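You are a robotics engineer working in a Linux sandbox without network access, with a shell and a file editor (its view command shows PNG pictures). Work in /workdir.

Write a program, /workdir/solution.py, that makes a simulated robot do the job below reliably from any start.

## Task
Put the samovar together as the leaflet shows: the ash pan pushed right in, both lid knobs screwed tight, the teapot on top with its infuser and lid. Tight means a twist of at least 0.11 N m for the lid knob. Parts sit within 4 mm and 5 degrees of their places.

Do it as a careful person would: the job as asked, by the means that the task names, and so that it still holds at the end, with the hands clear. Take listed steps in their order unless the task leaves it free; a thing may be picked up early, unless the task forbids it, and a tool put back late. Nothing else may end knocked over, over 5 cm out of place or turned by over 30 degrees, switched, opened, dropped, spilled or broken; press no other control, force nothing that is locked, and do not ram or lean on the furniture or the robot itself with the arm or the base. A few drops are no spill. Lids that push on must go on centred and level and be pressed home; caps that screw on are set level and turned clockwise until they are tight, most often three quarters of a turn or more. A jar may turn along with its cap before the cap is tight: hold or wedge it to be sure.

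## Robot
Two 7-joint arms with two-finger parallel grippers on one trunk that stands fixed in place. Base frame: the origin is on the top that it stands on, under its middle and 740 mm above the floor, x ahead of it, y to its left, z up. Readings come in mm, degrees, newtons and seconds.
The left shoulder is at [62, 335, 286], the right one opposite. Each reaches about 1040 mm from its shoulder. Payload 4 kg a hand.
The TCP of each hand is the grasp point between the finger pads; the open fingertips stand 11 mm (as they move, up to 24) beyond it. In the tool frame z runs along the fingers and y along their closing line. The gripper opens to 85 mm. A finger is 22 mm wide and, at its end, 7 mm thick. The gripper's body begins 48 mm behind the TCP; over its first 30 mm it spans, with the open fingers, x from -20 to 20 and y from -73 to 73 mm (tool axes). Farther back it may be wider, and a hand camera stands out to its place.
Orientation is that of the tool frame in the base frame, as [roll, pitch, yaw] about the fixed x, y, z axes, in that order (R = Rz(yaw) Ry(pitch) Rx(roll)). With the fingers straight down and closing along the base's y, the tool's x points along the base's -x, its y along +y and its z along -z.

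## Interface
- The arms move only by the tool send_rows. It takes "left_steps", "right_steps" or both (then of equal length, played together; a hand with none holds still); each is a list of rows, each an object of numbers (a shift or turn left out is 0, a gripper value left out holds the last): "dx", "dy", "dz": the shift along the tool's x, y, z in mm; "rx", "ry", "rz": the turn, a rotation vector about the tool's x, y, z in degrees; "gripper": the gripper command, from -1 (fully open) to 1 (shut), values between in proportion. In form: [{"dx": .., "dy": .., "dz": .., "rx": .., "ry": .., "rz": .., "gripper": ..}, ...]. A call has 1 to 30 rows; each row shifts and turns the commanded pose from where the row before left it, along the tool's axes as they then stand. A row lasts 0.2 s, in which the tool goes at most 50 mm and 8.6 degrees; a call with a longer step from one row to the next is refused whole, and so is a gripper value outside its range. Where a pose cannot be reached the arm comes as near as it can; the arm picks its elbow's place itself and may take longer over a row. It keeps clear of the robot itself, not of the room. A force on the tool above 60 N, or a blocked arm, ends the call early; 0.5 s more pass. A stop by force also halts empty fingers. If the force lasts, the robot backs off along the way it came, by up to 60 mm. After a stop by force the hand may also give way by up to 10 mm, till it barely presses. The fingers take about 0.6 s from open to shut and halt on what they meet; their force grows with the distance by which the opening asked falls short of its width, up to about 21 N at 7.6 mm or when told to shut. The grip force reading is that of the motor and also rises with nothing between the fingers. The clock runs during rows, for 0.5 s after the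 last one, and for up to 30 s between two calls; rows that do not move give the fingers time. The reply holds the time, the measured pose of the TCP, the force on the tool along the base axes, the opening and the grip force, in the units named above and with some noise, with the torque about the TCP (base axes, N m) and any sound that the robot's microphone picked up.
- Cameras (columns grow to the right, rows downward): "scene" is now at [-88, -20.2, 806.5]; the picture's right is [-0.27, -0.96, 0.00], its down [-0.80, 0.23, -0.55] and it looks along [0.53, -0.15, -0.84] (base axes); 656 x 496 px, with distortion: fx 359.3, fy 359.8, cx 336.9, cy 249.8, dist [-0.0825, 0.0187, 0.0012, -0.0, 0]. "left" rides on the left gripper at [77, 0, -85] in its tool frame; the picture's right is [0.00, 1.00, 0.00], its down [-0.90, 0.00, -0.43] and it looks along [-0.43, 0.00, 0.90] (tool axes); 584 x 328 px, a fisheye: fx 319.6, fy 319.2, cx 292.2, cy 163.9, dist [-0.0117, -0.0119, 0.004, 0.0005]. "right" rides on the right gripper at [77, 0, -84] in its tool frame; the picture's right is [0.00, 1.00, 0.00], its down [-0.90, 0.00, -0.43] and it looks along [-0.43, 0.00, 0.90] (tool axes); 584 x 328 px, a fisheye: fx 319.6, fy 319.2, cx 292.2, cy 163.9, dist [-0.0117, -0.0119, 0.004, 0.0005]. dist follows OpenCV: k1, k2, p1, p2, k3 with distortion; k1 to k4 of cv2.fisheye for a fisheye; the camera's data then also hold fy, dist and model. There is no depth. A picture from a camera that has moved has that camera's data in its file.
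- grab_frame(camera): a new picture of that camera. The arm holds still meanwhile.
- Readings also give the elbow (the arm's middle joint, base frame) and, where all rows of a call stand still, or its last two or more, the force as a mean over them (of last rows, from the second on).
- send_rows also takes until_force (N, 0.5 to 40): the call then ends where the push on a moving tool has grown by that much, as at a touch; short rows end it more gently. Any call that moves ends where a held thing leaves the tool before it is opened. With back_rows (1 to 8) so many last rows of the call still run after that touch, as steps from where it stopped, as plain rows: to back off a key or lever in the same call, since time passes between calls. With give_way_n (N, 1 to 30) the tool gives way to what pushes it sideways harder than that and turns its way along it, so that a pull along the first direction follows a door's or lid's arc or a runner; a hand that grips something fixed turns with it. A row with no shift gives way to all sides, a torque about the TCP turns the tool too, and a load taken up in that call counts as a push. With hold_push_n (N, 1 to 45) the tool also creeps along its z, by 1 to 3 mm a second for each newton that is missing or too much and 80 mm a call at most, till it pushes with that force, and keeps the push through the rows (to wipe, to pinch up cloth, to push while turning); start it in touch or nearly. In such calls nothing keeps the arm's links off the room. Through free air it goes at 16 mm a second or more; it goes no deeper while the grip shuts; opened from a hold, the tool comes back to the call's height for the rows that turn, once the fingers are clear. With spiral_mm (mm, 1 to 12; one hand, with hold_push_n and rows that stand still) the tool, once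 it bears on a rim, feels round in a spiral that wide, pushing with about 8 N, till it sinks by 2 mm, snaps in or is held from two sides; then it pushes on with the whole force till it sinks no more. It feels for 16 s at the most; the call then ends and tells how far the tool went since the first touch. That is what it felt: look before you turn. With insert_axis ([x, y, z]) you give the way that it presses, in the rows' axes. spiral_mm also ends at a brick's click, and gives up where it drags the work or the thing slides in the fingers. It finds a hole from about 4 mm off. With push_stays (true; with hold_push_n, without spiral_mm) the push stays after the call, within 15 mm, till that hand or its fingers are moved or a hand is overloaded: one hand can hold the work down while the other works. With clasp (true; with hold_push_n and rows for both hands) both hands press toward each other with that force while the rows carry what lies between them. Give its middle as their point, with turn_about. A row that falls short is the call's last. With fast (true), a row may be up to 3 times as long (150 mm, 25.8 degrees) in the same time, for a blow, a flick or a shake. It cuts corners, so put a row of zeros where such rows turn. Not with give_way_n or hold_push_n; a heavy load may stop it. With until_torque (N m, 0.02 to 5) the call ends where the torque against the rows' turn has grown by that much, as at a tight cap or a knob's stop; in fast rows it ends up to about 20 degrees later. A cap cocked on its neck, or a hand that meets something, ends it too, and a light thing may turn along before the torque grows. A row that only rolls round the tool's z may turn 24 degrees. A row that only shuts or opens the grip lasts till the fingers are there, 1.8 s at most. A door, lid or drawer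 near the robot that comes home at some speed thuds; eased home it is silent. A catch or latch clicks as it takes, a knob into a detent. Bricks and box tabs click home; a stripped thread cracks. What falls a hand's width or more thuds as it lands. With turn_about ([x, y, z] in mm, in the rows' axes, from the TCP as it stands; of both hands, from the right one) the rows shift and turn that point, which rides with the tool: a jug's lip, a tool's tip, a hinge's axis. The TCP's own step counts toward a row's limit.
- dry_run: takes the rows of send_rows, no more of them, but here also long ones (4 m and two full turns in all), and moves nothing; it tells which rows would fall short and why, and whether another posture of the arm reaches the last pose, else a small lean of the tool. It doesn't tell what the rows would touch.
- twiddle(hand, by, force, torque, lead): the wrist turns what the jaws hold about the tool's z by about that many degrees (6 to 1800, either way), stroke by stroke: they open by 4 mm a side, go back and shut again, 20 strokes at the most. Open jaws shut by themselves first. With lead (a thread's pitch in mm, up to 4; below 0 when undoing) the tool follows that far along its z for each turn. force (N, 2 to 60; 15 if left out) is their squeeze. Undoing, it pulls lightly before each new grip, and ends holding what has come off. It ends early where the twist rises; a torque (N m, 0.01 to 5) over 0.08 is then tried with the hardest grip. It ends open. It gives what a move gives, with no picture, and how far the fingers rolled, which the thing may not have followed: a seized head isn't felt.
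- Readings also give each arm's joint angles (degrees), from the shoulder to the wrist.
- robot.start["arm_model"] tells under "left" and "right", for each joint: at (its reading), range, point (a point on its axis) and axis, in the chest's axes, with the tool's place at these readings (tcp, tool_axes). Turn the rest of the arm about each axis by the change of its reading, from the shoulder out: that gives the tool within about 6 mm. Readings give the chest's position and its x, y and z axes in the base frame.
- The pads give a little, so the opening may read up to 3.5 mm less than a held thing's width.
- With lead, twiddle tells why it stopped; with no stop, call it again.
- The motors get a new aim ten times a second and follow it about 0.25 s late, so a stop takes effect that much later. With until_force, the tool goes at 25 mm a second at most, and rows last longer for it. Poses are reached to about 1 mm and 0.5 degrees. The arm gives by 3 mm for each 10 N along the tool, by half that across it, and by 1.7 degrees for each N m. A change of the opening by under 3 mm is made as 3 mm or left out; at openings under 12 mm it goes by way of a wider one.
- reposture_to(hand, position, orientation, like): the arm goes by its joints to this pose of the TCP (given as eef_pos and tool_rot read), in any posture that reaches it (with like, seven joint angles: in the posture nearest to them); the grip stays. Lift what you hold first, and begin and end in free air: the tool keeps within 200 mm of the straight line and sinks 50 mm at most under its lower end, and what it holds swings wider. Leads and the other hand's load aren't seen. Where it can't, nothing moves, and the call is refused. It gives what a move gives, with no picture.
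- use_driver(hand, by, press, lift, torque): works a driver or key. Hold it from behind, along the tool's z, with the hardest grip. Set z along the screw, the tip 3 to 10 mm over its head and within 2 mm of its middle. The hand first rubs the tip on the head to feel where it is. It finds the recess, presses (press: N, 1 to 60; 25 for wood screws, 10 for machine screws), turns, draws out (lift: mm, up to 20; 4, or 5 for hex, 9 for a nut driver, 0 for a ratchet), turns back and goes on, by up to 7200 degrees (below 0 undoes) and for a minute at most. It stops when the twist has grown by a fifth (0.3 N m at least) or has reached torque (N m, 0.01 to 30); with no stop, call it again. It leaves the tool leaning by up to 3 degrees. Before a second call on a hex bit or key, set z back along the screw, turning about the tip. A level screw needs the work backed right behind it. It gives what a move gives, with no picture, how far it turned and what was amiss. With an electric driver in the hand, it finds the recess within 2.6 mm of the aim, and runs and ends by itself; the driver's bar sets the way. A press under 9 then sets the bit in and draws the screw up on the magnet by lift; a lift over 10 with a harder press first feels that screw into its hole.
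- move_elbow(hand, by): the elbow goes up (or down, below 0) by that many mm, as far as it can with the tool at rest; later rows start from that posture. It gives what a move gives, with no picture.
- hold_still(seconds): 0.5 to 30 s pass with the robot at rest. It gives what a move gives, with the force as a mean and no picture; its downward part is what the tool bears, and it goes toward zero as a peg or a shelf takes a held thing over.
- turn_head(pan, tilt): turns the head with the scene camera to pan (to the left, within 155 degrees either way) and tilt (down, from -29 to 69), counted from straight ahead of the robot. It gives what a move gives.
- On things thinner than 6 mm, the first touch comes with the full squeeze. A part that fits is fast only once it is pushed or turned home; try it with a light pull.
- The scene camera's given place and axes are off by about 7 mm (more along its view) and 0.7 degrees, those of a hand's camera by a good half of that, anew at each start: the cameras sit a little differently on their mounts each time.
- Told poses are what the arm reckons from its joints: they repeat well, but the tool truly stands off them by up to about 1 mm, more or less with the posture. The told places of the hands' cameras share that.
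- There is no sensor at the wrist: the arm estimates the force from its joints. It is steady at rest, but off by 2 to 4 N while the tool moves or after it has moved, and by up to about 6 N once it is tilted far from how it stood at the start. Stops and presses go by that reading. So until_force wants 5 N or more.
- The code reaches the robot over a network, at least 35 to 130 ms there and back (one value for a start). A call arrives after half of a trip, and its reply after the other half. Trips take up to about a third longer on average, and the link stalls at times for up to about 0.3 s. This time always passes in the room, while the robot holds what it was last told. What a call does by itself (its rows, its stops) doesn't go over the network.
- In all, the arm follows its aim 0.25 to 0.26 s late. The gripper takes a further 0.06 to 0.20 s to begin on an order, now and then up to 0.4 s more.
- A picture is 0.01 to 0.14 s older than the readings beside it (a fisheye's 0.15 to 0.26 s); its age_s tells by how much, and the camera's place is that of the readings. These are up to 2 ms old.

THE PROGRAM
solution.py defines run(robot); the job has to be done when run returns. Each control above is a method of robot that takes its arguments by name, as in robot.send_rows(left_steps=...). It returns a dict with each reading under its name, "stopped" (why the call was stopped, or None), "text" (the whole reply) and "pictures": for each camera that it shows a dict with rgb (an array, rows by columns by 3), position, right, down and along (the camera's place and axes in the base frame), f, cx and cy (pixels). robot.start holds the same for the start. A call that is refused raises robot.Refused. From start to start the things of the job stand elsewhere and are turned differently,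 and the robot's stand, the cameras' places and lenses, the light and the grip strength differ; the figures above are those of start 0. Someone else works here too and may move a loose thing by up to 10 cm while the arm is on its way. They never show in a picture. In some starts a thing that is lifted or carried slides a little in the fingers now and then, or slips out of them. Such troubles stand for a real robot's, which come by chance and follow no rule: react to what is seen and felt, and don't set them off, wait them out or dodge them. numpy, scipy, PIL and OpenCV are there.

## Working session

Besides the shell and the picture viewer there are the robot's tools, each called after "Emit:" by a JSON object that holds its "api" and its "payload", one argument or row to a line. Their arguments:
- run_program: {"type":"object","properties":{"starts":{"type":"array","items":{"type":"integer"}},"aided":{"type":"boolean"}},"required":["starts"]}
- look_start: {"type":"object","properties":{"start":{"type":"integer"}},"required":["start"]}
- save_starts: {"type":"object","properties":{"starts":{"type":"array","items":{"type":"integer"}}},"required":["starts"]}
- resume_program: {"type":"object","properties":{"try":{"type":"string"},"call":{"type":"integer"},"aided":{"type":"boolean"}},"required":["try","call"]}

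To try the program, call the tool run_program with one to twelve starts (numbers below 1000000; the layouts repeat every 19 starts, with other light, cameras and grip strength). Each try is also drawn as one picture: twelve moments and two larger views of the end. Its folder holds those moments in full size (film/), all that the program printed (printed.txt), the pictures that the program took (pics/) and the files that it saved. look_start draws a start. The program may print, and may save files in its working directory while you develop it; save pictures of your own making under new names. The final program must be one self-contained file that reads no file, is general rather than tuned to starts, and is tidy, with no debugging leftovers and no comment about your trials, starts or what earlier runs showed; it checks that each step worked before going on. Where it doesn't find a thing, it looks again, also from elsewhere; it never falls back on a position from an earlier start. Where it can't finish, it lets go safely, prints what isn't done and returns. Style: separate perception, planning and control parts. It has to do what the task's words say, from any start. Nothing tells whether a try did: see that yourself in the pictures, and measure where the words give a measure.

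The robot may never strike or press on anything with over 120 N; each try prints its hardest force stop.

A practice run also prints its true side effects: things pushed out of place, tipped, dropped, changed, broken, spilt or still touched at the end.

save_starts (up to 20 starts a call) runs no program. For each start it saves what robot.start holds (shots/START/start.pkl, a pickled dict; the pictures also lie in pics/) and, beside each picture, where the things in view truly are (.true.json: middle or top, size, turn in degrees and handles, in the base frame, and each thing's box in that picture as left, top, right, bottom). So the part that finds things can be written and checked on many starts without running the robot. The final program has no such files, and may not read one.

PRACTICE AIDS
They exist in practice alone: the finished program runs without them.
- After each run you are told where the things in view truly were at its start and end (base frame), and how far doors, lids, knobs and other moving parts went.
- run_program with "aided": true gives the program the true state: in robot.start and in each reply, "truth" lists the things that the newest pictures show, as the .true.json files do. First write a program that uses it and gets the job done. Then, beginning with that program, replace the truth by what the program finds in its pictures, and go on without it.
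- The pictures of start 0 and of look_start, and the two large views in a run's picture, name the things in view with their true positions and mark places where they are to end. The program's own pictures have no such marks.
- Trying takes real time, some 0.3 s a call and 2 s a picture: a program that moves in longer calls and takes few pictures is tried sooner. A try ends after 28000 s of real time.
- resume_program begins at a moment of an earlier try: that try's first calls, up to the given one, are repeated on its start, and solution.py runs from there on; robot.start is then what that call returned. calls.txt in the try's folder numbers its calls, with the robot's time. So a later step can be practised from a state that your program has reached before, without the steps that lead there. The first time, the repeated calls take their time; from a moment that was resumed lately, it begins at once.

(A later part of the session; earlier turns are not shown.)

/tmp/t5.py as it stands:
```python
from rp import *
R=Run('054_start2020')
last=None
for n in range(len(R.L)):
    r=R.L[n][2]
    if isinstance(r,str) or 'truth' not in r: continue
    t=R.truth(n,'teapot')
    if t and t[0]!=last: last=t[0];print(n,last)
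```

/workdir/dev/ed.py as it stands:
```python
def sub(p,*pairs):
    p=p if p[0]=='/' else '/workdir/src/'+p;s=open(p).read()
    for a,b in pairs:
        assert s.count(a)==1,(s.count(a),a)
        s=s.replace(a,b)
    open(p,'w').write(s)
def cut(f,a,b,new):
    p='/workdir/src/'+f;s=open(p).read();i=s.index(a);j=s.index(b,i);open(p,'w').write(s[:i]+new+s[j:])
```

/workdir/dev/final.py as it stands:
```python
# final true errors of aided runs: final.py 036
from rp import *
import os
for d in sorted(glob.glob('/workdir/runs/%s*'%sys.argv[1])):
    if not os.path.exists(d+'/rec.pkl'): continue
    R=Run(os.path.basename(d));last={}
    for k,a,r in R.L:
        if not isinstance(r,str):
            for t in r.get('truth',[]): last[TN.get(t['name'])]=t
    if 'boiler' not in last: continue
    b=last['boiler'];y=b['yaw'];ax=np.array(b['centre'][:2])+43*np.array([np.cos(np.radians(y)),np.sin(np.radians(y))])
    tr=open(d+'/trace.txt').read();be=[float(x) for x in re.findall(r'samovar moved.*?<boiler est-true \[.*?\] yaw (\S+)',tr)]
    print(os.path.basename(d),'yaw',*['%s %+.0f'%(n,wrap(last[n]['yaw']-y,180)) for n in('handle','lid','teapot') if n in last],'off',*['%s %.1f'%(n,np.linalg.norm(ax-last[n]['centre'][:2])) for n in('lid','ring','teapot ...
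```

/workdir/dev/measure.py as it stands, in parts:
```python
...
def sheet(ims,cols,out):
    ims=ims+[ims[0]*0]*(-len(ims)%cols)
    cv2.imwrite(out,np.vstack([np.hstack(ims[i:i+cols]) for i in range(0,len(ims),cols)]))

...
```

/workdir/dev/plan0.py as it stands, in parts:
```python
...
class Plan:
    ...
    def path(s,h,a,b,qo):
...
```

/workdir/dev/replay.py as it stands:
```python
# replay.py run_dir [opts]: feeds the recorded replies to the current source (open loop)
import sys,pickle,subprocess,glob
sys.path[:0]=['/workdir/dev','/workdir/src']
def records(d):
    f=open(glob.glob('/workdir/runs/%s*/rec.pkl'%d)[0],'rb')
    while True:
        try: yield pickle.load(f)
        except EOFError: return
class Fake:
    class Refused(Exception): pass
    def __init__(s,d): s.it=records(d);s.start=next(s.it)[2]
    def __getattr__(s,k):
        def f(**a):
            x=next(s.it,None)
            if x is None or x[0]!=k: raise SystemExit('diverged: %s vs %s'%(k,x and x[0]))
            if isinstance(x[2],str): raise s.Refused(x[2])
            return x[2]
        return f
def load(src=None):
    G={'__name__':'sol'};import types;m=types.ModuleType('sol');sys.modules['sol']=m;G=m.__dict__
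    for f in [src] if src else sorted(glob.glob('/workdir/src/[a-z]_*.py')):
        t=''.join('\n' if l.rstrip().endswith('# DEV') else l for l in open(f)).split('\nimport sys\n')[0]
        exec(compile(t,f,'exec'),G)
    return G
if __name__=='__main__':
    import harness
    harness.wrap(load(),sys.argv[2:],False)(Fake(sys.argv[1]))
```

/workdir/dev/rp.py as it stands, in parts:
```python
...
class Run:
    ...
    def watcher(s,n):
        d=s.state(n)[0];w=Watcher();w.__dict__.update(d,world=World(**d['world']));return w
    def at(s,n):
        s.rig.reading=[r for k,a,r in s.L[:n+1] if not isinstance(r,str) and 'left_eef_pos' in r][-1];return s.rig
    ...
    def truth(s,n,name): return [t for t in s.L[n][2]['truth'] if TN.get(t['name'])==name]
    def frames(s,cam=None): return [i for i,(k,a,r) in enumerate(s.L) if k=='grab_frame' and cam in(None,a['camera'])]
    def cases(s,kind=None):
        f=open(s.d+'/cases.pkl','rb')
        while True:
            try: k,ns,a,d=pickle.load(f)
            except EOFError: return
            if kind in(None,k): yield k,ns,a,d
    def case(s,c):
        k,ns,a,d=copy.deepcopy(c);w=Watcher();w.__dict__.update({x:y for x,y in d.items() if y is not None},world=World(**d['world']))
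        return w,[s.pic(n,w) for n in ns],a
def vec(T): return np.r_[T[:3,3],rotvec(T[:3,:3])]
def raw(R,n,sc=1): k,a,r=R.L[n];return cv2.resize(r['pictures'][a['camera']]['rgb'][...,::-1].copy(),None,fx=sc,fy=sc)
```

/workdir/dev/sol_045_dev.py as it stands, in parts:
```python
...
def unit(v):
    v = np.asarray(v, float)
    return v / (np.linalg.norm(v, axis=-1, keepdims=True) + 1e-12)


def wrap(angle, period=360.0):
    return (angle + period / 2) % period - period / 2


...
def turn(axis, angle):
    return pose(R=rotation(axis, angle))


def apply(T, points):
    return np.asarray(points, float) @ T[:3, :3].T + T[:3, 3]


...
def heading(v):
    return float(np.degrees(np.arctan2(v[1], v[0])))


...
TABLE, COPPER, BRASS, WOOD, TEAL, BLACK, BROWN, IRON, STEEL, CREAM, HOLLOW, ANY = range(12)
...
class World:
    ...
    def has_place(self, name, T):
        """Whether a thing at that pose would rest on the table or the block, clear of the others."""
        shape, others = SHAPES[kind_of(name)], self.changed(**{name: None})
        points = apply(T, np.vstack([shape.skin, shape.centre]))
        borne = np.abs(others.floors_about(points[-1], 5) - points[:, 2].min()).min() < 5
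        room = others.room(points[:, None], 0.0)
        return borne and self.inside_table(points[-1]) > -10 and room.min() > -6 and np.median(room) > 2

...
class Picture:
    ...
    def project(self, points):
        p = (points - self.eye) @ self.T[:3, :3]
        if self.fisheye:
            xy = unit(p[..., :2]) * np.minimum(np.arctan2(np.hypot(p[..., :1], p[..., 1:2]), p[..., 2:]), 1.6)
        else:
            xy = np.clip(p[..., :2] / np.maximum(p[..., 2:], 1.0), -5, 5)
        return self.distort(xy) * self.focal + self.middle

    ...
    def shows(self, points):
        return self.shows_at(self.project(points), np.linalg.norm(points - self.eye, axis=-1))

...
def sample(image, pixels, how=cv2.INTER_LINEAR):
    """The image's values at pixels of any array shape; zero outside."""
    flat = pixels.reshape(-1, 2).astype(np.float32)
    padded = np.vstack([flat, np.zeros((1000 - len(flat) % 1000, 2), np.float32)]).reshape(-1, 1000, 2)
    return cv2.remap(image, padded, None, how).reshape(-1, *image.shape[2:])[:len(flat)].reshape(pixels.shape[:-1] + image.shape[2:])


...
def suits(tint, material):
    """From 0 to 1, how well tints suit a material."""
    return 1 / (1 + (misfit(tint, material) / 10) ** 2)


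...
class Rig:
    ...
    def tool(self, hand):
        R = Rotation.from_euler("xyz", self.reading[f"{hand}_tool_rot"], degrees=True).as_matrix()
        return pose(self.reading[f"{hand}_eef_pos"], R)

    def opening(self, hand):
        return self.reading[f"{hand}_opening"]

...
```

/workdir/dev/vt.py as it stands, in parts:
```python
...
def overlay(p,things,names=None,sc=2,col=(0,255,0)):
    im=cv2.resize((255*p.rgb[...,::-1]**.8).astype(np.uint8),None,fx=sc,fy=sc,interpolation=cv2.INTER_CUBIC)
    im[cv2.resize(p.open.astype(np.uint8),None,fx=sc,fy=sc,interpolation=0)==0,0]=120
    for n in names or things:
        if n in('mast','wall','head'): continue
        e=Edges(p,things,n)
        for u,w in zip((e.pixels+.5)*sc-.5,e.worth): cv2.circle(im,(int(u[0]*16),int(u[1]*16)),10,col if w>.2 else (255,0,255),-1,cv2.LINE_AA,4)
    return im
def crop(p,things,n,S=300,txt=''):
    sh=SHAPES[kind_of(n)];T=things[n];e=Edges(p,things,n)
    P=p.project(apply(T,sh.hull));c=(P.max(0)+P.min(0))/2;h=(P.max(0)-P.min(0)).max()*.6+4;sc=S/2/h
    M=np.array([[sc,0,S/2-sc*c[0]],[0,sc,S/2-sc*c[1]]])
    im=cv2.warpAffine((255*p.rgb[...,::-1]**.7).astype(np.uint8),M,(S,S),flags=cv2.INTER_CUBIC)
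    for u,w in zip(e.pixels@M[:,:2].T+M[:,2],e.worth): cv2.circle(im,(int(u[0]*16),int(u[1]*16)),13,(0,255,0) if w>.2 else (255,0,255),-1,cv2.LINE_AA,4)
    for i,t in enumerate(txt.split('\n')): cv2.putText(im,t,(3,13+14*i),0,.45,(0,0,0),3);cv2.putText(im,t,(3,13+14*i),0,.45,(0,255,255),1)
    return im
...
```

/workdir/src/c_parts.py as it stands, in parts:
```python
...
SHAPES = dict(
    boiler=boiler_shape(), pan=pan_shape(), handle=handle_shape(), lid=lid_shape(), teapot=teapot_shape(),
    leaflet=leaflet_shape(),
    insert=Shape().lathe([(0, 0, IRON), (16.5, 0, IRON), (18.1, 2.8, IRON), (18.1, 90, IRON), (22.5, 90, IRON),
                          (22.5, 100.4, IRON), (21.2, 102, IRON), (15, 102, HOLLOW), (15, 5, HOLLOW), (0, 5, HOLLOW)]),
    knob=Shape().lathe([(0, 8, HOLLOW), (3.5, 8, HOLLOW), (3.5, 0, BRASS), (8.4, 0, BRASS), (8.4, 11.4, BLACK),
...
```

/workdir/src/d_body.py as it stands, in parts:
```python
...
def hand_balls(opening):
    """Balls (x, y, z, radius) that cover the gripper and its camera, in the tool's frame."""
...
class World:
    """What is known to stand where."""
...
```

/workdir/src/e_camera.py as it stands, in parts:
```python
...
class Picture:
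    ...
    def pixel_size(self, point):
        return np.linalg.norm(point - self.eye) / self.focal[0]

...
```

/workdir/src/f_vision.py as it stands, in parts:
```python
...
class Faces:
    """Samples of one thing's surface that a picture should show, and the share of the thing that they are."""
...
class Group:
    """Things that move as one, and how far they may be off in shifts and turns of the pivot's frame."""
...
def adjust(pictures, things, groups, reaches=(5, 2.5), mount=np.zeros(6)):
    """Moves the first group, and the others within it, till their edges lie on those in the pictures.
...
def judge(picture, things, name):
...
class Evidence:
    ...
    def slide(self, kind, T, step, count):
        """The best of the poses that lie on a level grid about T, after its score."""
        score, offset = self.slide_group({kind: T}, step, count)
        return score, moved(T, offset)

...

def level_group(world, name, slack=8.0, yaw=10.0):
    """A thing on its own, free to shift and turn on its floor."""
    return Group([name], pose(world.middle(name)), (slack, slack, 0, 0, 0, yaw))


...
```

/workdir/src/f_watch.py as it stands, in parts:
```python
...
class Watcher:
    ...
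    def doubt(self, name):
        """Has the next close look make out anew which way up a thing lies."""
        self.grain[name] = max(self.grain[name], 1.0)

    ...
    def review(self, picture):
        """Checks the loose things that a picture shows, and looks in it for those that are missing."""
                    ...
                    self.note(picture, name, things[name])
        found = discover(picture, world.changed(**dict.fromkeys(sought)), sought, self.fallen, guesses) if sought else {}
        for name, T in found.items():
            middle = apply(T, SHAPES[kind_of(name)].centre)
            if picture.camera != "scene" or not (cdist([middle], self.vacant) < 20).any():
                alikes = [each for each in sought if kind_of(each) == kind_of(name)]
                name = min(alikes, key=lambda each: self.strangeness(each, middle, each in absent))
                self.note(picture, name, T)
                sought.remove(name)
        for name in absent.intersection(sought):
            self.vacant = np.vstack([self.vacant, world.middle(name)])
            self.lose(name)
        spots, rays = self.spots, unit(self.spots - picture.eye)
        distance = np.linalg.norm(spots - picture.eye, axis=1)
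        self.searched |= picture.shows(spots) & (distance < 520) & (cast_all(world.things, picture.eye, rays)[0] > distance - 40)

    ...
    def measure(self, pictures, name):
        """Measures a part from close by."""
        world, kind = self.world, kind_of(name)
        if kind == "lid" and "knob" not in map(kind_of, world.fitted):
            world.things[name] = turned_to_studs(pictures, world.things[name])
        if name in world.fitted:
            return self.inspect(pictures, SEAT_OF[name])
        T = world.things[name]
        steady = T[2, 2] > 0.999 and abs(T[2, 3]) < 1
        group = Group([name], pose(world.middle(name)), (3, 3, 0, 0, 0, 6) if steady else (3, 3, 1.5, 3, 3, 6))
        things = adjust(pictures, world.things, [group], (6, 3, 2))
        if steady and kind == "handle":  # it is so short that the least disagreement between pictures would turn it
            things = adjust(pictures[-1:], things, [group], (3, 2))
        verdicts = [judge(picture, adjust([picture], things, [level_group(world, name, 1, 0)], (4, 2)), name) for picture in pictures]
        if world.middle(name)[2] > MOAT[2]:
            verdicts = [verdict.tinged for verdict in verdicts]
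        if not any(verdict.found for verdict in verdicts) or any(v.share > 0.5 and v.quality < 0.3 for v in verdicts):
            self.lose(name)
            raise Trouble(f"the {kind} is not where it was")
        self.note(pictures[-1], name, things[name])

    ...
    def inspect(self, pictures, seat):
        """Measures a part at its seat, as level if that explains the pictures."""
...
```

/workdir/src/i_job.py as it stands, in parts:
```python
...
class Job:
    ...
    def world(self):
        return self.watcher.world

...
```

```bash
cd /workdir && W=230 dev/log 054_start2020 | grep -i "teapot" | head -12; grep -n "FLIPS" src/*.py; grep -n -i "teapot" src/c_parts.py; cat runs/0[345]*/trace.txt | grep -a "measure teapot" | grep -ao "yaw [-0-9.]*" | awk '{v=$2<0?-$2:$2; n++; if(v>5) print $0} END{print n}'
```

```text
[30 t86] review scene changed ['block new', 'teapot new', 'ring new', 'pan new', 'insert new', 'potlid new', 'handle new', 'knob 1 new', 'infuser new', 'knob 2 new'] missing []
[437 t952] STATE teapot
[438 t952] TAKE teapot left seat lean 0 w 51.6 cost 19 [6. 22. 0. 110. -0. 48. 97.] [42. -1. 0. 104. 0. 76. -36.]
[446 t970] measure teapot [450.7 283.8 35.7] 1.00/0.61/0.90 1.00/0.59/0.90 <teapot [1.7 0.8 -0.3] yaw -174.7 tilt 0.0/0>
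[455 t985] in fingers teapot [-0. -0.29 0.25 0.01 0. -2.98] 0.94/0.49/0.89 op 51.7 <teapot [-0.6 0.9 -0.7] yaw -175.0 tilt 0.3/0>
[457 t988] in fingers teapot [-0. 0.17 0.18 0.01 -0. -3.31] 0.95/0.53/0.89 op 51.7 <teapot [-0.2 0.9 -0.1] yaw -174.3 tilt 0.1/0>
[459 t992] inserted teapot short -0.5
[464 t996] inspect teapot None off [1.37 0.09 0. -0. -0. -2.38] 1.00/0.60/0.90 1.00/0.64/0.91 <teapot [0.1 1.1 -0.1] yaw -174.4 tilt 0.0/0>
src/c_parts.py:98:FLIPS = dict(boiler=(0, 90, 180, 270), teapot=(0, 180), block=(0, 180), pan=(0, 180))
src/f_vision.py:376:        for flip in FLIPS.get(kind, [0]) if score > 0 else []:
45:def teapot_shape():
66:    boiler=boiler_shape(), pan=pan_shape(), handle=handle_shape(), lid=lid_shape(), teapot=teapot_shape(),
90:REPEATS = dict(boiler=1, pan=1, handle=2, insert=ROUND, lid=2, knob=ROUND, ring=ROUND, teapot=1, infuser=ROUND,
94:SIGNS = dict(boiler=[COPPER, BRASS, HOLLOW, IRON], lid=[COPPER], block=[WOOD], teapot=[TEAL], potlid=[TEAL], ring=[BRASS],
98:FLIPS = dict(boiler=(0, 90, 180, 270), teapot=(0, 180), block=(0, 180), pan=(0, 180))
105:    teapot=[(0, 0), (105, 0), (-105, 0), (180, 0)], infuser=[(0, 0), (0, 82), (0, 180)], potlid=[(0, 0), (0, 133)],
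109:# The ways that a part can be put down. From a tilt, the teapot's lid rights itself and the teapot sinks on its side.
110:PUTS = dict(RESTS, potlid=[(0, 0), (0, 25), (0, 133)], teapot=[(0, 0), (130, 0), (-130, 0), (180, 0)])
235:# Grips for a teapot that has toppled. It swings least when its foot is held squarely and by the flanks.
236:TEAPOT_FOOT = [replace(grip, cost=180 - abs(grip.lean) + grip.spread + 60 * abs(grip.T[0, 1]))
239:TEAPOT_NECK = grips_at((0, 0, 71.5), 51.6, [(7, 0)], range(0, 360, 15), (60, -60, 75, -75, 90, -90, 105, -105))
248:    teapot=grips_at((0, 0, 66.5), 51.6, [(5, 0), (3, 0)], range(0, 360, 15), range(-60, 61, 15)),
275:    Seat("teapot", "ring", (0, 0, 210.3), 5.7, play=0.6),
276:    Seat("infuser", "teapot", (0, 0, 242.9), 39, play=0.8, proof=0.47),
yaw 12.7
yaw 11.3
yaw -33.4
yaw -31.7
yaw -34.2
yaw -174.7
151
```

```bash
cd /workdir && cat > /tmp/t6.py <<'E'
from rp import *
R=Run('054_start2020')
ims=[]
for c in R.cases('measure'):
    if c[2]==('teapot',):
        w,ps,a=R.case(c);print(c[1])
        T=w.world.things['teapot']
        for p in ps:
          for f in (0,180):
            th={**w.world.things,'teapot':T@turn(Z,f)}
            th=adjust([p],th,[Group(['teapot'],T,(3,3,0,0,0,10))],(7,3,2))
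            v=judge(p,th,'teapot');print(f,vec(th['teapot']),v)
            ims.append(crop(p,th,'teapot',380,'%d %.2f %.2f'%(f,v.edges,v.colours)))
sheet(ims,4)
E
dev/py /tmp/t6.py
```

```text
[443, 446]
0 [ 450.17  283.12    0.      0.     -0.   -135.08] Verdict(share=1.0, edges=np.float64(0.6168375542971019), colours=np.float32(0.90157527), area=np.float64(12447.851276652404))
180 [450.17 283.16   0.    -0.    -0.    49.1 ] Verdict(share=1.0, edges=np.float64(0.6571472218143148), colours=np.float32(0.9494257), area=np.float64(12245.506014442482))
0 [ 449.88  282.95    0.      0.     -0.   -133.3 ] Verdict(share=1.0, edges=np.float64(0.593244653432263), colours=np.float32(0.8990453), area=np.float64(19567.973362199315))
180 [449.87 282.98   0.    -0.    -0.    48.69] Verdict(share=1.0, edges=np.float64(0.6227269206553706), colours=np.float32(0.9459886), area=np.float64(19147.23768957238))
[462, 464]
0 [282.72 128.38 209.82  -0.08  -0.01 -37.76] Verdict(share=1.0, edges=np.float64(0.5899759917644681), colours=np.float32(0.8968033), area=np.float64(19381.210890138747))
180 [282.71 128.39 209.82  -0.01   0.11 148.33] Verdict(share=1.0, edges=np.float64(0.6140042657179984), colours=np.float32(0.9241711), area=np.float64(19023.303567965613))
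0 [282.82 128.31 209.82  -0.08  -0.02 -38.83] Verdict(share=1.0, edges=np.float64(0.6396910759325335), colours=np.float32(0.9061317), area=np.float64(12311.58495991762))
180 [282.78 128.29 209.82  -0.02   0.11 144.85] Verdict(share=1.0, edges=np.float64(0.658123490454932), colours=np.float32(0.9365358), area=np.float64(12049.80231937791))
```

View /tmp/m.png

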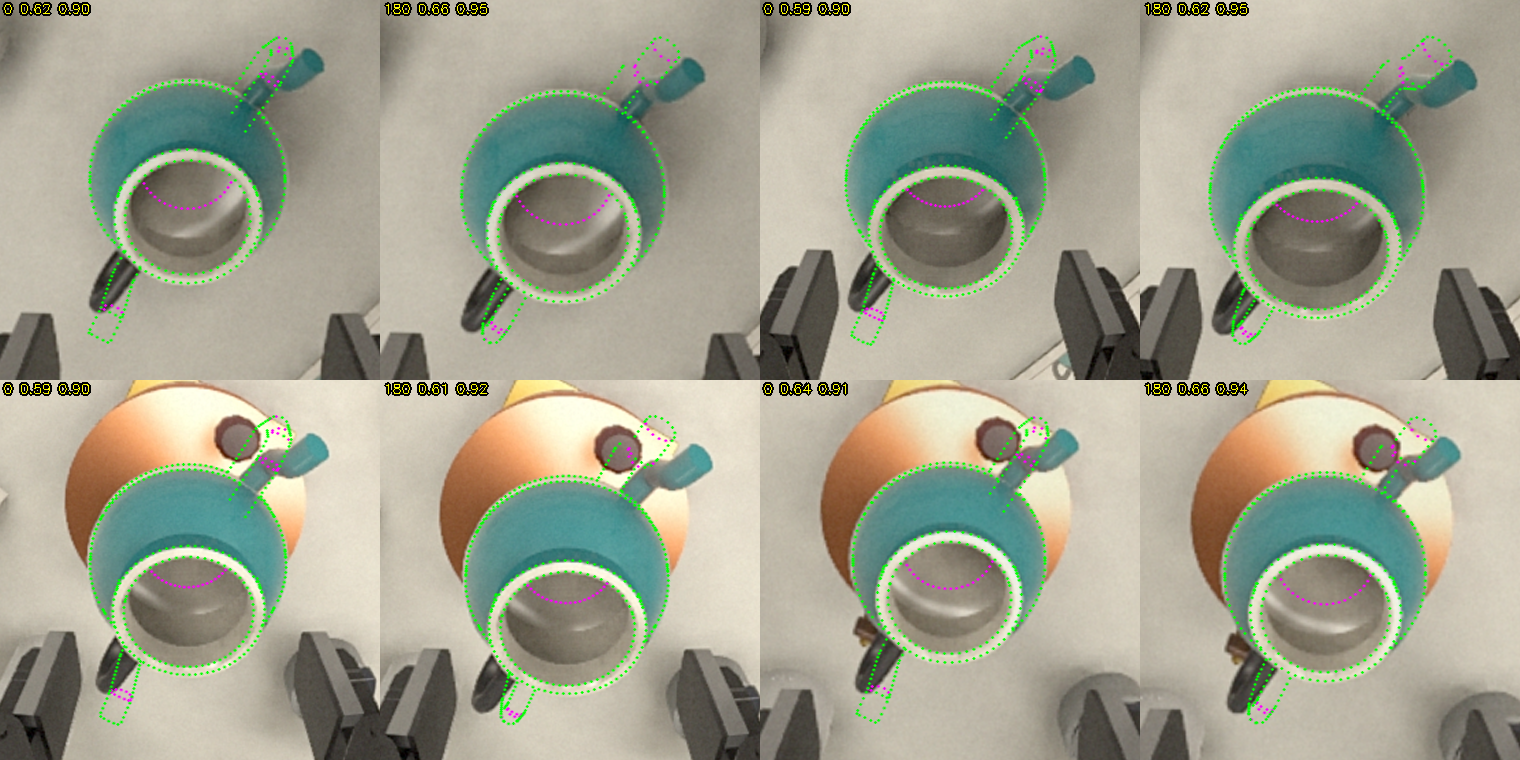

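```bash
cd /workdir && sed -n 45,58p src/c_parts.py; grep -n "def likelihood" -B22 -A22 src/e_camera.py; cat > /tmp/t7.py <<'E'
from rp import *
import f_vision
R=Run('054_start2020')
rp0=f_vision.resting_poses
def rp1(ev,world,name,spot,rests):
    for T in rp0(ev,world,name,spot,rests):
        if name=='teapot': print('  offer',spot,vec(T),judge(ev.picture,{**world.things,name:T},name),ev.slide('teapot',T,0.,0)[0],world.has_place(name,T))
        yield T
f_vision.resting_poses=rp1
for c in R.cases('review'):
    if c[1][-1]==443 or c[1][-1]<31:
        w,ps,a=R.case(c);print(c[1],w.grain.get('teapot'),ps[0].pixel_size(np.array([450,283,36.])),vec(w.world.things['teapot']) if 'teapot' in w.world.things else None)
        w.review(ps[0])
E
dev/py /tmp/t7.py | sed 's/np.float[0-9]*//g' | cut -c1-220
```

```text
def teapot_shape():
    s = Shape().lathe([(0, 0, TEAL), (24.1, 0, TEAL), (24.1, 5.4, TEAL), (32.5, 5.4, TEAL), (36.8, 14, TEAL),
                       (41, 22.7, CREAM), (41, 32.3, TEAL), (39.7, 40, TEAL), (36.4, 47.5, TEAL), (29.5, 55.6, TEAL),
                       (25.8, 59.3, TEAL), (25.8, 71.3, CREAM), (22, 71.3, ANY), (22, 10, ANY), (0, 10, ANY)])
    s.tube([(-39, 0, 25), (-55.5, 0, 31.5), (-61, 0, 54), (-70.5, 0, 61)], [5] * 4, TEAL)
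    return s.tube([(27, 0, 48.3), (55, 0, 51.8), (64.3, 0, 47.4), (67.5, 0, 35), (61.5, 0, 22.6), (35, 0, 20.2)], [4] * 6, BLACK)


def leaflet_shape():
    """The leaflet and its strut, with a margin."""
    s = Shape().box((-222, 0, -8), (222, 309, 10), CREAM, LEAFLET_FACE)
    return s.box((-222, 0, -10), (222, 272, 8), CREAM, shift(y=96.5) @ turn(X, 102))


164-    [(0.03, 0.04, -0.60), (0.00, 0.00, 0.20), (0.06, 0.06, 0.28)],
165-    [(0.17, 0.12, -3.20), (0.08, 0.08, -1.80), (0.14, 0.15, 0.32)],
166-    [(0.00, 0.00, -2.00), (0.00, 0.00, 0.00), (9.00, 9.00, 9.00)],
167-], np.float32)
168-
169-# How plainly an edge between two materials shows.
170-CONTRAST = np.clip(0.3 + cdist(*[TINTS[:, :2].mean(1) * (1.5, 1.5, 0.7)] * 2), 0, 1)
171-
172-
173-def misfit(tint, material):
174-    shade, light, spread = np.moveaxis(TINTS[material], -2, 0)
175-    off, line = (tint - shade) / spread, (light - shade) / spread
176-    along, length = np.einsum("...i,...i", off, line), np.sum(line ** 2, -1)
177-    nearest = np.clip(along / length, 0, 1)
178-    return np.einsum("...i,...i", off, off) - nearest * (2 * along - nearest * length)
179-
180-
181-def suits(tint, material):
182-    """From 0 to 1, how well tints suit a material."""
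183-    return 1 / (1 + (misfit(tint, material) / 10) ** 2)
184-
185-
186:def likelihood(tint, material):
187-    shade, light, spread = TINTS[material]
188-    volume = 2 * np.pi * np.prod(spread) * (2.5 + np.linalg.norm((light - shade) / spread))
189-    return np.maximum(-misfit(tint, material) / 2 - np.log(volume), -5)
190-
191-
192-def table_white(rgb):
193-    """The table's colour among these samples: the commonest of the pale, bright ones."""
194-    t = tints(rgb, np.ones(3))
195-    rgb = rgb[np.abs(t[:, :2]).max(1) < max(0.25, np.percentile(np.abs(t[:, :2]).max(1), 5))]
196-    white = np.median(rgb[rgb.mean(1) >= np.percentile(rgb.mean(1), 50)], 0)
197-    t = tints(rgb, white)
198-    white = np.median(rgb[(np.abs(t[:, :2]).max(1) < 0.08) & (np.abs(t[:, 2]) < 0.3)], 0)
199-    unburnt = rgb[np.abs(rgb.max(1) - 0.88) < 0.07]
200-    hue = np.median(unburnt, 0) if len(unburnt) > 20 else white
201-    return hue * shares_of(hue, white)
202-
203-
204-def find_table(pictures):
205-    """The rectangle that holds most of what looks like the table: its pose, with x lengthwise, and half sizes."""
206-    cell, reach = 8.0, 1400
207-    grid = np.mgrid[-reach:reach:cell, -reach:reach:cell, 0:1].transpose(1, 2, 3, 0)[:, :, 0]
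208-    ahead = (np.abs(grid[..., 0] - 250) < 250) & (np.abs(grid[..., 1]) < 300)
[30] None 2.9718343885363554 None
  offer [440.45 275.2    0.  ] [454.24 283.36   0.    -0.    -0.    40.56] Verdict(share=1.0, edges=(0.8365012009281444), colours=(0.9697725), area=(801.4296720197402)) 990.0672567280554 True
  offer [440.45 275.2    0.  ] [ 454.11  283.37    0.      0.     -0.   -139.45] Verdict(share=1.0, edges=(0.6876800328787912), colours=(0.91273963), area=(831.4226689563308)) 748.4034274006552 True
[9] 2.9782059315943346 1.6919744967974961 [454.24 283.36   0.    -0.    -0.    40.56]
  offer [440.45 275.2    0.  ] [450.01 284.42   0.     0.    -0.    39.84] Verdict(share=1.0, edges=(0.8296034493076659), colours=(0.97874796), area=(1989.130759627462)) 1989.747567798087 True
  offer [440.45 275.2    0.  ] [ 450.04  284.33    0.      0.      0.   -139.75] Verdict(share=1.0, edges=(0.6970875461707599), colours=(0.9237737), area=(2052.744407911401)) 1567.6797798354398 True
  offer [669.96 296.65   0.  ] [688.52 251.73  -0.     0.    -0.   -44.69] Verdict(share=0.12631578947368421, edges=(0.4587428118791978), colours=(0.96299267), area=(178.7106931909957)) 168.0512464926707 True
  offer [669.96 296.65   0.  ] [689.49 252.2    0.     0.     0.   121.  ] Verdict(share=0.136986301369863, edges=(0.44925884560239704), colours=(0.47861058), area=(195.71975128344098)) 88.9763160623096 True
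[20] 1.6922708665220263 1.674333904605187 [450.01 284.41   0.     0.    -0.    39.84]
[11] 1.6752724347821883 1.4092092366241078 [451.44 282.54   0.     0.    -0.    39.06]
[22] 1.6752724347821883 1.4175440543383782 [451.44 282.54   0.     0.    -0.    39.06]
[30] 1.6752724347821883 2.9567436860657184 [451.44 282.54   0.     0.    -0.    39.06]
[443] 1.0021502743054995 0.6889606211701322 [ 450.03  285.7     0.      0.     -0.   -133.1 ]
```

```bash
cd /workdir && cat > /tmp/t7.py <<'E'
from rp import *
import f_vision
R=Run('054_start2020')
rp0=f_vision.resting_poses
def rp1(ev,world,name,spot,rests):
    for T in rp0(ev,world,name,spot,rests):
        if name=='teapot': print('  offer',spot,vec(T),judge(ev.picture,{**world.things,name:T},name),ev.slide('teapot',T,0.,0)[0],world.has_place(name,T))
        yield T
f_vision.resting_poses=rp1
prev=None
for c in R.cases('review'):
    T=c[3]['world']['things'].get('teapot')
    if T is not None and prev and abs(wrap(vec(T)[5]-40,360))>20:
        w,ps,a=R.case(prev);print(prev[1],ps[0].camera,w.grain.get('teapot'),ps[0].pixel_size(np.array([450,283,36.])),vec(w.world.things['teapot']),judge(ps[0],w.world.things,'teapot'))
        w.review(ps[0]);cv2.imwrite('/tmp/m.png',overlay(ps[0],w.world.things));break
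    prev=c
E
dev/py /tmp/t7.py | sed 's/np.float[0-9]*//g' | cut -c1-220
```

```text
[284] left 1.6752724347821883 0.9920672505292051 [451.44 282.54   0.     0.    -0.    39.06] Verdict(share=0.391653290529695, edges=(0.44291705394477915), colours=(0.9200937), area=(2549.1690975224337))
  offer [454.24 255.15   0.  ] [450.11 285.78   0.    -0.     0.    41.3 ] Verdict(share=0.3443396226415094, edges=(0.9061912869009676), colours=(0.9511143), area=(2202.891199188805)) 2145.300571386332 True
  offer [454.24 255.15   0.  ] [ 450.03  285.7     0.      0.     -0.   -133.1 ] Verdict(share=0.39225589225589225, edges=(0.7397376887835759), colours=(0.9265292), area=(2512.9325294107166)) 2176.0264614034722 True
```

View /tmp/m.png

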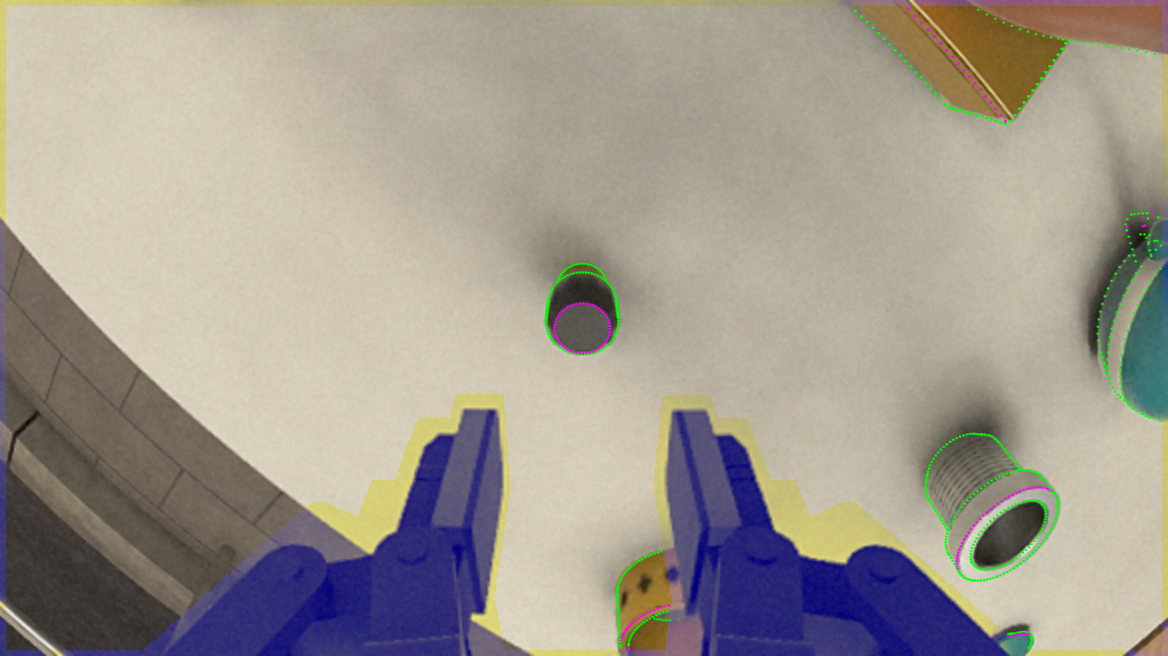

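```bash
cd /workdir && cat > /tmp/e4.py <<'E'
from ed import *
sub('f_vision.py',
('''def level_group(world''','''def turned_to_spout(pictures, teapot):
    """The teapot's pose, turned so that its spout and its handle are where the pictures show their colours beside its belly."""
    poses, scores = [teapot @ turn(Z, yaw) for yaw in sorted(range(-180, 180), key=abs)], 0.0
    marks = np.array([point for point in SHAPES["teapot"].skin if abs(point[0]) > 45])
    points = np.array([apply(T, marks) for T in poses])
    for picture in pictures:
        beside = np.linalg.norm(np.cross(unit(points - picture.eye), apply(teapot, 30 * Z) - picture.eye), axis=-1) > 44
        colours = suits(sample(picture.tints, picture.project(points)), np.where(marks[:, 0] < 0, TEAL, BLACK))
        scores += ((colours - 0.3) * (picture.shows(points) & beside)).sum(1)
    turned_to_spout.scores = scores  # DEV
    return poses[scores.argmax()]


def level_group(world'''))
sub('f_watch.py',
('''        if name in world.fitted:
            return self.inspect(''','''        if kind == "teapot" and world.things[name][2, 2] > 0.98:
            world.things[name] = turned_to_spout(pictures, world.things[name])
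        if name in world.fitted:
            return self.inspect('''),
('''                sought.remove(name)
''','''                sought.remove(name)
                if Faces(picture, world.things, name).share < 0.6:
                    self.doubt(name)
'''),
('''        """Has the next close look make out anew which way up a thing lies."""
        self.grain[name] = max(self.grain[name], 1.0)''','''        """Has the next close look make out anew which way a thing lies."""
        self.grain[name] = max(self.grain[name], 1.2)'''))
E
dev/py /tmp/e4.py; cat > /tmp/t8.py <<'E'
from rp import *
import os,f_vision
out=[]
ys=np.array(sorted(range(-180,180),key=abs))
for d in sorted(glob.glob('/workdir/runs/0[345]*')):
    if not os.path.exists(d+'/cases.pkl') or not os.path.exists(d+'/rec.pkl'): continue
    try:
        R=Run(os.path.basename(d))
        for c in R.cases('measure'):
            if c[2]!=('teapot',): continue
            w,ps,a=R.case(c);T=w.world.things['teapot']
            t=R.truth(c[1][-1],'teapot')
            if T[2,2]<.98 or not t or t[0]['tilt']>5: continue
            y=heading(turned_to_spout(ps,T)[:3,0]);s=f_vision.turned_to_spout.scores
            far=np.abs((ys-ys[s.argmax()]+180)%360-180)>12
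            e=(y-t[0]['yaw']+180)%360-180
            out.append((e,s.max(),s[far].max()))
            if abs(e)>2.5 or s[far].max()>0.6*s.max(): print(os.path.basename(d),c[1],'teapot' in w.world.fitted,np.round(out[-1],1),np.round(T[:2,3]-t[0]['centre'][:2],1),flush=True)
    except Exception as e: print(d,repr(e)[:80])
o=np.array(out);print(len(o),np.percentile(np.abs(o[:,0]),[50,90,99]),np.percentile(o[:,2]/o[:,1],[50,90,99]))
E
timeout 570 dev/py /tmp/t8.py 2>&1 | tail -50
```

```text
047_start255 [31, 34] False [-0.4 36.8 22.5] [ 1.1 -0.4]
047_start255 [49, 52] False [-0.1 36.7 22.4] [-0.1 -1. ]
047_start255 [84, 87] False [ 0.6 33.4 20.6] [-0.4 -1.7]
047_start255 [99, 101] False [ 1.  33.  22.2] [-0.8 -0.3]
048_start247 [149, 151] False [-107.8   16.5   14.6] [-1.4  4.7]
048_start248 [30, 33] False [-0.2 37.4 26.7] [-0.5  1.2]
048_start251 [31, 34] False [-1.3 24.8 19.9] [ 16.3 -77.2]
049_start248 [30, 33] False [-0.3 36.8 26.9] [-1.3 -0.3]
049_start249 [36, 39] False [-0.6 35.1 22.9] [ 0.4 -0.6]
049_start249 [54, 57] False [-0.4 35.1 26.2] [ 0.2 -0.5]
049_start249 [71, 74] False [ 1.9 30.6 24.8] [ 0.4 -1.4]
049_start249 [88, 91] False [ 0.8 34.8 27.6] [ 0.9 -0.8]
049_start249 [103, 105] False [-0.  35.7 21.9] [ 0.1 -0.2]
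049_start251 [92, 94] False [ 1.9 24.7 19.4] [1.2 0.1]
049_start251 [104, 107] False [ 1.  32.4 20.9] [-0.  -0.2]
049_start251 [175, 177] False [24.1 15.9 14.3] [0.4 3. ]
049_start251 [197, 199] False [-0.  38.  23.8] [-0.6 -0.8]
049_start256 [94, 96] False [49.2 19.8 19.1] [2.7 3.2]
049_start256 [102, 105] False [ 0.6 34.3 20.8] [ 0.3 -0.1]
049_start256 [204, 206] False [ 2.8 24.1 17.5] [0.2 0.6]
049_start256 [218, 221] False [ 1.1 34.6 22.2] [0.1 0.4]
049_start256 [236, 239] False [-0.  35.  25.7] [ 0.5 -0. ]
049_start256 [251, 253] False [ 1.  34.3 23.3] [ 0.3 -0.3]
052_start248 [30, 33] False [-0.  36.5 27.3] [-0.4 -1.9]
052_start248 [121, 123] False [164.3  17.4  17. ] [ 7.4 -0.1]
052_start248 [150, 153] False [ 0.5 37.4 23.3] [0.1 0.3]
052_start248 [195, 197] False [ 2.2 27.8 25.5] [ 4.  -6.4]
053_start2013 [405, 407] True [ 0.6 29.7 19.3] [0.2 0.8]
053_start2014 [472, 475] False [ 0.5 32.9 22.1] [-1.6 -0.8]
053_start2015 [373, 376] False [-0.2 37.4 27.6] [0.7 0.4]
053_start2016 [372, 375] False [ 0.5 34.6 21.8] [ 0.1 -0.7]
053_start2016 [392, 394] True [ 3.4 27.7 25. ] [0.6 0.1]
053_start2020 [945, 948] False [ 0.7 34.3 21.7] [0.7 1.1]
053_start2020 [963, 965] True [ 0.5 32.6 26.1] [ 1.1 -0.1]
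053_start2021 [530, 533] False [ 0.3 34.8 23.4] [0.7 0.8]
053_start2021 [548, 550] True [ 1.7 30.6 22.5] [-0.1  0.5]
053_start2024 [386, 389] False [-0.4 35.5 26.1] [0.6 0.2]
053_start2027 [578, 581] False [ 2.8 32.6 20.7] [0.9 0.4]
053_start2027 [596, 598] True [-0.9 26.4 21. ] [ 0.3 -0. ]
053_start2029 [413, 415] True [ 0.5 25.1 17.4] [0. 0.]
054_start2018 [433, 435] True [-0.6 31.6 22.8] [0.5 0.1]
054_start2024 [424, 426] True [ 0.1 32.6 20. ] [0.2 0.7]
054_start2030 [562, 565] False [ 0.5 35.1 23.8] [ 0.5 -0.9]
054_start2030 [580, 582] True [ 0.1 28.3 19. ] [-0.6  0.9]
054_start2032 [381, 384] False [-0.4 31.4 28.3] [ 0.4 -1.5]
054_start2032 [400, 402] True [ 0.1 31.9 24.6] [-0.2 -0.6]
054_start2033 [401, 404] False [ 0.4 23.1 20.9] [ 0.1 -0.5]
054_start2033 [420, 422] True [ 1.3 24.7 16.4] [-0.6 -0.4]
054_start2034 [374, 377] False [-0.2 37.2 26.3] [ 1.  -0.6]
177 [  0.53   1.79 120.24] [0.62 0.81 0.98]
```

```bash
cd /workdir && sed -i "s/054_start2020/053_start2017/" /tmp/t5.py && dev/py /tmp/t5.py | tail -8 | cut -c1-150; cat dev/ends.py
```

```text
430 {'name': 'enamel teapot', 'centre': [358.0, 138.0, 277.0], 'size': [146.0, 80.0, 72.0], 'yaw': -51.0, 'tilt': 0, 'foot_top_z': [240.0, 313.0]}
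431 {'name': 'enamel teapot', 'centre': [358.0, 138.0, 277.0], 'size': [146.0, 80.0, 72.0], 'yaw': -51.0, 'tilt': 0, 'foot_top_z': [241.0, 313.0]}
432 {'name': 'enamel teapot', 'centre': [360.0, 139.0, 258.0], 'size': [146.0, 80.0, 72.0], 'yaw': -50.0, 'tilt': 0, 'foot_top_z': [221.0, 294.0]}
434 {'name': 'enamel teapot', 'centre': [358.0, 139.0, 255.0], 'size': [146.0, 80.0, 72.0], 'yaw': -50.0, 'tilt': 0, 'foot_top_z': [219.0, 292.0]}
435 {'name': 'enamel teapot', 'centre': [359.0, 139.0, 246.0], 'size': [146.0, 80.0, 72.0], 'yaw': -50.0, 'tilt': 0, 'foot_top_z': [210.0, 283.0]}
436 {'name': 'enamel teapot', 'centre': [359.0, 139.0, 246.0], 'size': [146.0, 80.0, 72.0], 'yaw': -50.0, 'tilt': 0, 'foot_top_z': [210.0, 282.0]}
511 {'name': 'enamel teapot', 'centre': [361.0, 137.0, 246.0], 'size': [146.0, 80.0, 72.0], 'yaw': -50.0, 'tilt': 0, 'foot_top_z': [210.0, 282.0]}
512 {'name': 'enamel teapot', 'centre': [361.0, 137.0, 246.0], 'size': [146.0, 80.0, 72.0], 'yaw': -47.0, 'tilt': 0, 'foot_top_z': [210.0, 282.0]}
# ends.py file: rows "start bx by byaw | pan x y yaw | handle x y yaw | lid x y yaw | ring x y | teapot x y yaw | infuser x y | potlid x y | knob x y ..."
import sys,numpy as np
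w=lambda a,p:(a+p/2)%p-p/2
for l in open(sys.argv[1]):
    g=[[float(v) for v in p.split()] for p in l.split('|')]
    s,bx,by,y=g[0];c,n=np.cos(np.radians(y)),np.sin(np.radians(y));R=np.array([[c,n],[-n,c]]);ax=np.array([bx+42.3*c,by+42.3*n])
    loc=lambda v:R@(np.array(v[:2])-ax)
    out=[]
    for name,v,p,per in zip('pan handle lid ring teapot infuser potlid'.split(),g[1:],[(0,-59.5),(-120,0)]+[(0,0)]*5,[360,180,180,0,360,0,0]):
        out.append('%s %.1f'%(name,np.linalg.norm(loc(v)-p))+('/%+.0f°'%w(v[2]-y,per) if per else ''))
    out+=['knob %.1f'%np.linalg.norm(np.abs(loc(v))-(55,0)) for v in g[8:]]
    print(int(s),*out)
```

```bash
cd /workdir && sed -i "s/wrap(last\[n\]\['yaw'\]-y,180)/wrap(last[n]['yaw']-y,360 if n=='teapot' else 180)/" dev/final.py; W=200 dev/log 053_start2017 499 514; cat > /tmp/t9.py <<'E'
from rp import *
R=Run('053_start2017');w=R.watcher(498)
tp=World({'teapot':w.world.things['teapot']},w.world.table)
for n in range(500,515):
    rig=R.at(n);T=rig.tool('right');b=hand_balls(rig.opening('right'));P=apply(T,b[:,:3])
    sk=apply(tp.things['teapot'],SHAPES['teapot'].skin);d=cdist(P,sk)-b[:,3:4];i,j=np.unravel_index(d.argmin(),d.shape)
    print(n,R.L[n][0],vec(T),rig.opening('right'),round(d.min(),1),b[i],apply(inverse(T),sk[j]),SHAPES['teapot'].skin[j])
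sheet([raw(R,n) for n in R.frames('right') if 499<n<516],2)
E
dev/py /tmp/t9.py; grep -n "def hand_balls" -A22 src/d_body.py; grep -n "def clearing_height" -A8 src/*.py
```

```text
[499 t974] TAKE handle right table [150. 125.] lean 0 w 29.3 cost 43 [78. 54. 23. 45. -15. 90. 68.] [79. 33. -0. 99. 0. 49. 101.]
[505 t990] send right at [282.3 237.4 144.1] err [0.1 0.2 0.1] F [-0.1 0.4 1.4] op 43.6 
[506 t990] inspect handle None off [0.3 0.1 -0. -0. 0. 1.45] 0.93/0.67/0.95 0.92/0.65/0.94 <handle [-0.4 0.8 -0.2] yaw 1.2 tilt 0.0/0>
[508 t994] send right at [282.5 231.8 118.6] err [-0.1 0. -0.2] F [2. 0.4 0.2] op 43.6 
[514 t1001] in fingers handle [-0. -0.23 1.56 0. -0. 0.] 0.90/0.80/0.92 op 30.0 <handle [-1. 0.1 1.8] yaw -0.1 tilt 0.3/0>
500 send_rows [ 272.6   245.2   207.5  -144.45 -106.89    0.15] 43.6 9.8 [ -7.    50.63 -64.18  16.  ] [-32.07  56.56 -63.44] [-71.02   4.92  60.29]
501 reposture_to [277.   243.7  268.3  113.62 136.79  -4.55] 43.6 41.1 [ -7.    32.8  -20.18   9.  ] [-52.63  31.47   0.43] [-71.02   4.92  60.29]
502 reposture_to [281.6  242.9  189.6   74.85 159.81  -9.17] 43.6 27.8 [   0.    0. -100.   42.] [-62.46 -12.22 -71.41] [-73.42  -0.88  57.04]
503 grab_frame [281.6  242.9  189.6   74.85 159.81  -9.17] 43.6 27.8 [   0.    0. -100.   42.] [-62.46 -12.22 -71.41] [-73.42  -0.88  57.04]
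504 send_rows [281.5  240.2  166.7   74.83 159.78  -9.03] 43.6 22.0 [   0.    0. -100.   42.] [-62.66 -11.85 -94.48] [-73.42  -0.88  57.04]
505 send_rows [282.3  237.4  144.1   74.99 159.75  -9.17] 43.6 21.9 [   0.    0. -125.   42.] [ -62.18  -12.33 -117.25] [-73.42  -0.88  57.04]
506 grab_frame [282.3  237.4  144.1   74.99 159.75  -9.17] 43.6 21.9 [   0.    0. -125.   42.] [ -62.18  -12.33 -117.25] [-73.42  -0.88  57.04]
507 send_rows [ 282.3   231.9   138.    -74.29 -163.76    0.22] 43.6 4.4 [   0.    0. -125.   42.] [ -46.13   -2.1  -129.41] [-73.42  -0.88  57.04]
508 send_rows [282.5  231.8  118.6   74.32 163.83  -0.42] 43.6 0.7 [   0.    0. -150.   46.] [ -46.67   -2.25 -148.57] [-73.42  -0.88  57.04]
509 send_rows [282.3  231.8  118.7   74.21 163.98  -0.35] 30.0 0.6 [   0.    0. -150.   46.] [ -46.54   -2.18 -148.55] [-73.42  -0.88  57.04]
510 send_rows [ 282.6   231.9   133.6   -74.2  -163.95    0.14] 30.0 3.0 [   0.    0. -150.   46.] [ -46.16   -2.18 -133.73] [-73.42  -0.88  57.04]
511 send_rows [282.2  231.8  189.2   74.2  163.94  -0.21] 30.0 9.4 [   0.    0. -100.   42.] [-46.48  -1.72 -78.05] [-73.42  -0.88  57.04]
512 reposture_to [ 150.    124.8   182.9    -0.   -180.      0.16] 30.0 131.4 [   0.    0. -100.   42.] [-168.23   12.23  -59.72] [-23.91 -33.3   32.3 ]
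513 reposture_to [ 149.9   125.2   121.6    -0.16 -179.9     0.31] 30.0 124.9 [   0.    0. -150.   46.] [-168.1    11.8  -121.34] [-23.91 -33.3   32.3 ]
514 grab_frame [ 149.9   125.2   121.6    -0.16 -179.9     0.31] 30.0 124.9 [   0.    0. -150.   46.] [-168.1    11.8  -121.34] [-23.91 -33.3   32.3 ]
10:def hand_balls(opening):
11-    """Balls (x, y, z, radius) that cover the gripper and its camera, in the tool's frame."""
12-    y, tip, knuckle = opening / 2, finger_tip(opening), 60 + opening / 12
13-    half = [(x, y + dy, tip - 0.5, 0.5) for x in (-10.5, 0, 10.5) for dy in (0.5, 6.5)]
14-    half += [(x, y + dy, tip - dz, 3.5) for x in (-7.5, 0, 7.5) for dy in (3.5, 9.5) for dz in (9, 17, 25, 33)]
15-    half += [(x, y + 11, tip - 42, 9) for x in (-7, 7)] + [(x, y + 21, tip - 52, 12) for x in (-8, 8)]
16-    half += [(x, knuckle - 13, tip - 86, 16) for x in (-7, 7)] + [(0, (y + knuckle) / 2 + 4, tip - 69, 17)]
17-    half += [(0, 18, -70, 24), (0, 44, -92, 24), (45, 25, -165, 36)]
18-    middle = [(0, 0, -100, 42), (0, 0, -125, 42), (0, 0, -150, 46), (78, 0, -99, 28), (50, 0, -122, 28)]
19-    return np.vstack([half, np.multiply(half, (1, -1, 1, 1)), middle])
20-
21-
22-class Arm:
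23-    """Kinematics of one arm; joint angles come as arrays of shape (n, 7)."""
24-
25-    # Balls that cover the links: between which joints, how far along, and the radius.
26-    LINKS = np.array([(0, 1, -0.6, 55), (0, 1, 0, 52), (0, 1, 0.5, 52), (1, 3, 0, 62), (1, 3, 0.15, 56), (1, 3, 0.3, 54),
27-                      (1, 3, 0.45, 54), (1, 3, 0.6, 54), (1, 3, 0.75, 56), (1, 3, 0.88, 60), (3, 5, 0, 66),
28-                      (3, 5, 0.2, 56), (3, 5, 0.4, 50), (3, 5, 0.6, 48), (3, 5, 0.8, 52), (5, 6, 0, 56),
29-                      (5, 6, 0.35, 52), (5, 6, 0.7, 46), (5, 6, 1, 46), (5, 6, 1.3, 44)])
30-
31-    def __init__(self, model, chest):
32-        points, axes = np.array(model["point"], float), unit(model["axis"])
src/g_plan.py:70:def clearing_height(world, name):
src/g_plan.py-71-    """How far a part has to be lifted to be clear of what it stands in."""
src/g_plan.py-72-    heights = LIFT + np.arange(0, 70, 10)
src/g_plan.py-73-    lifted = apply(world.things[name], SHAPES[kind_of(name)].skin) + heights[:, None, None] * Z
src/g_plan.py-74-    return heights[np.argmax(world.changed(**{name: None}).room(lifted, 0.0) > 8)]
src/g_plan.py-75-
src/g_plan.py-76-
src/g_plan.py-77-def grips_for(kind, seat):
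src/g_plan.py-78-    """The grips that may serve, the best first. A knob is screwed on from straight above."""
```

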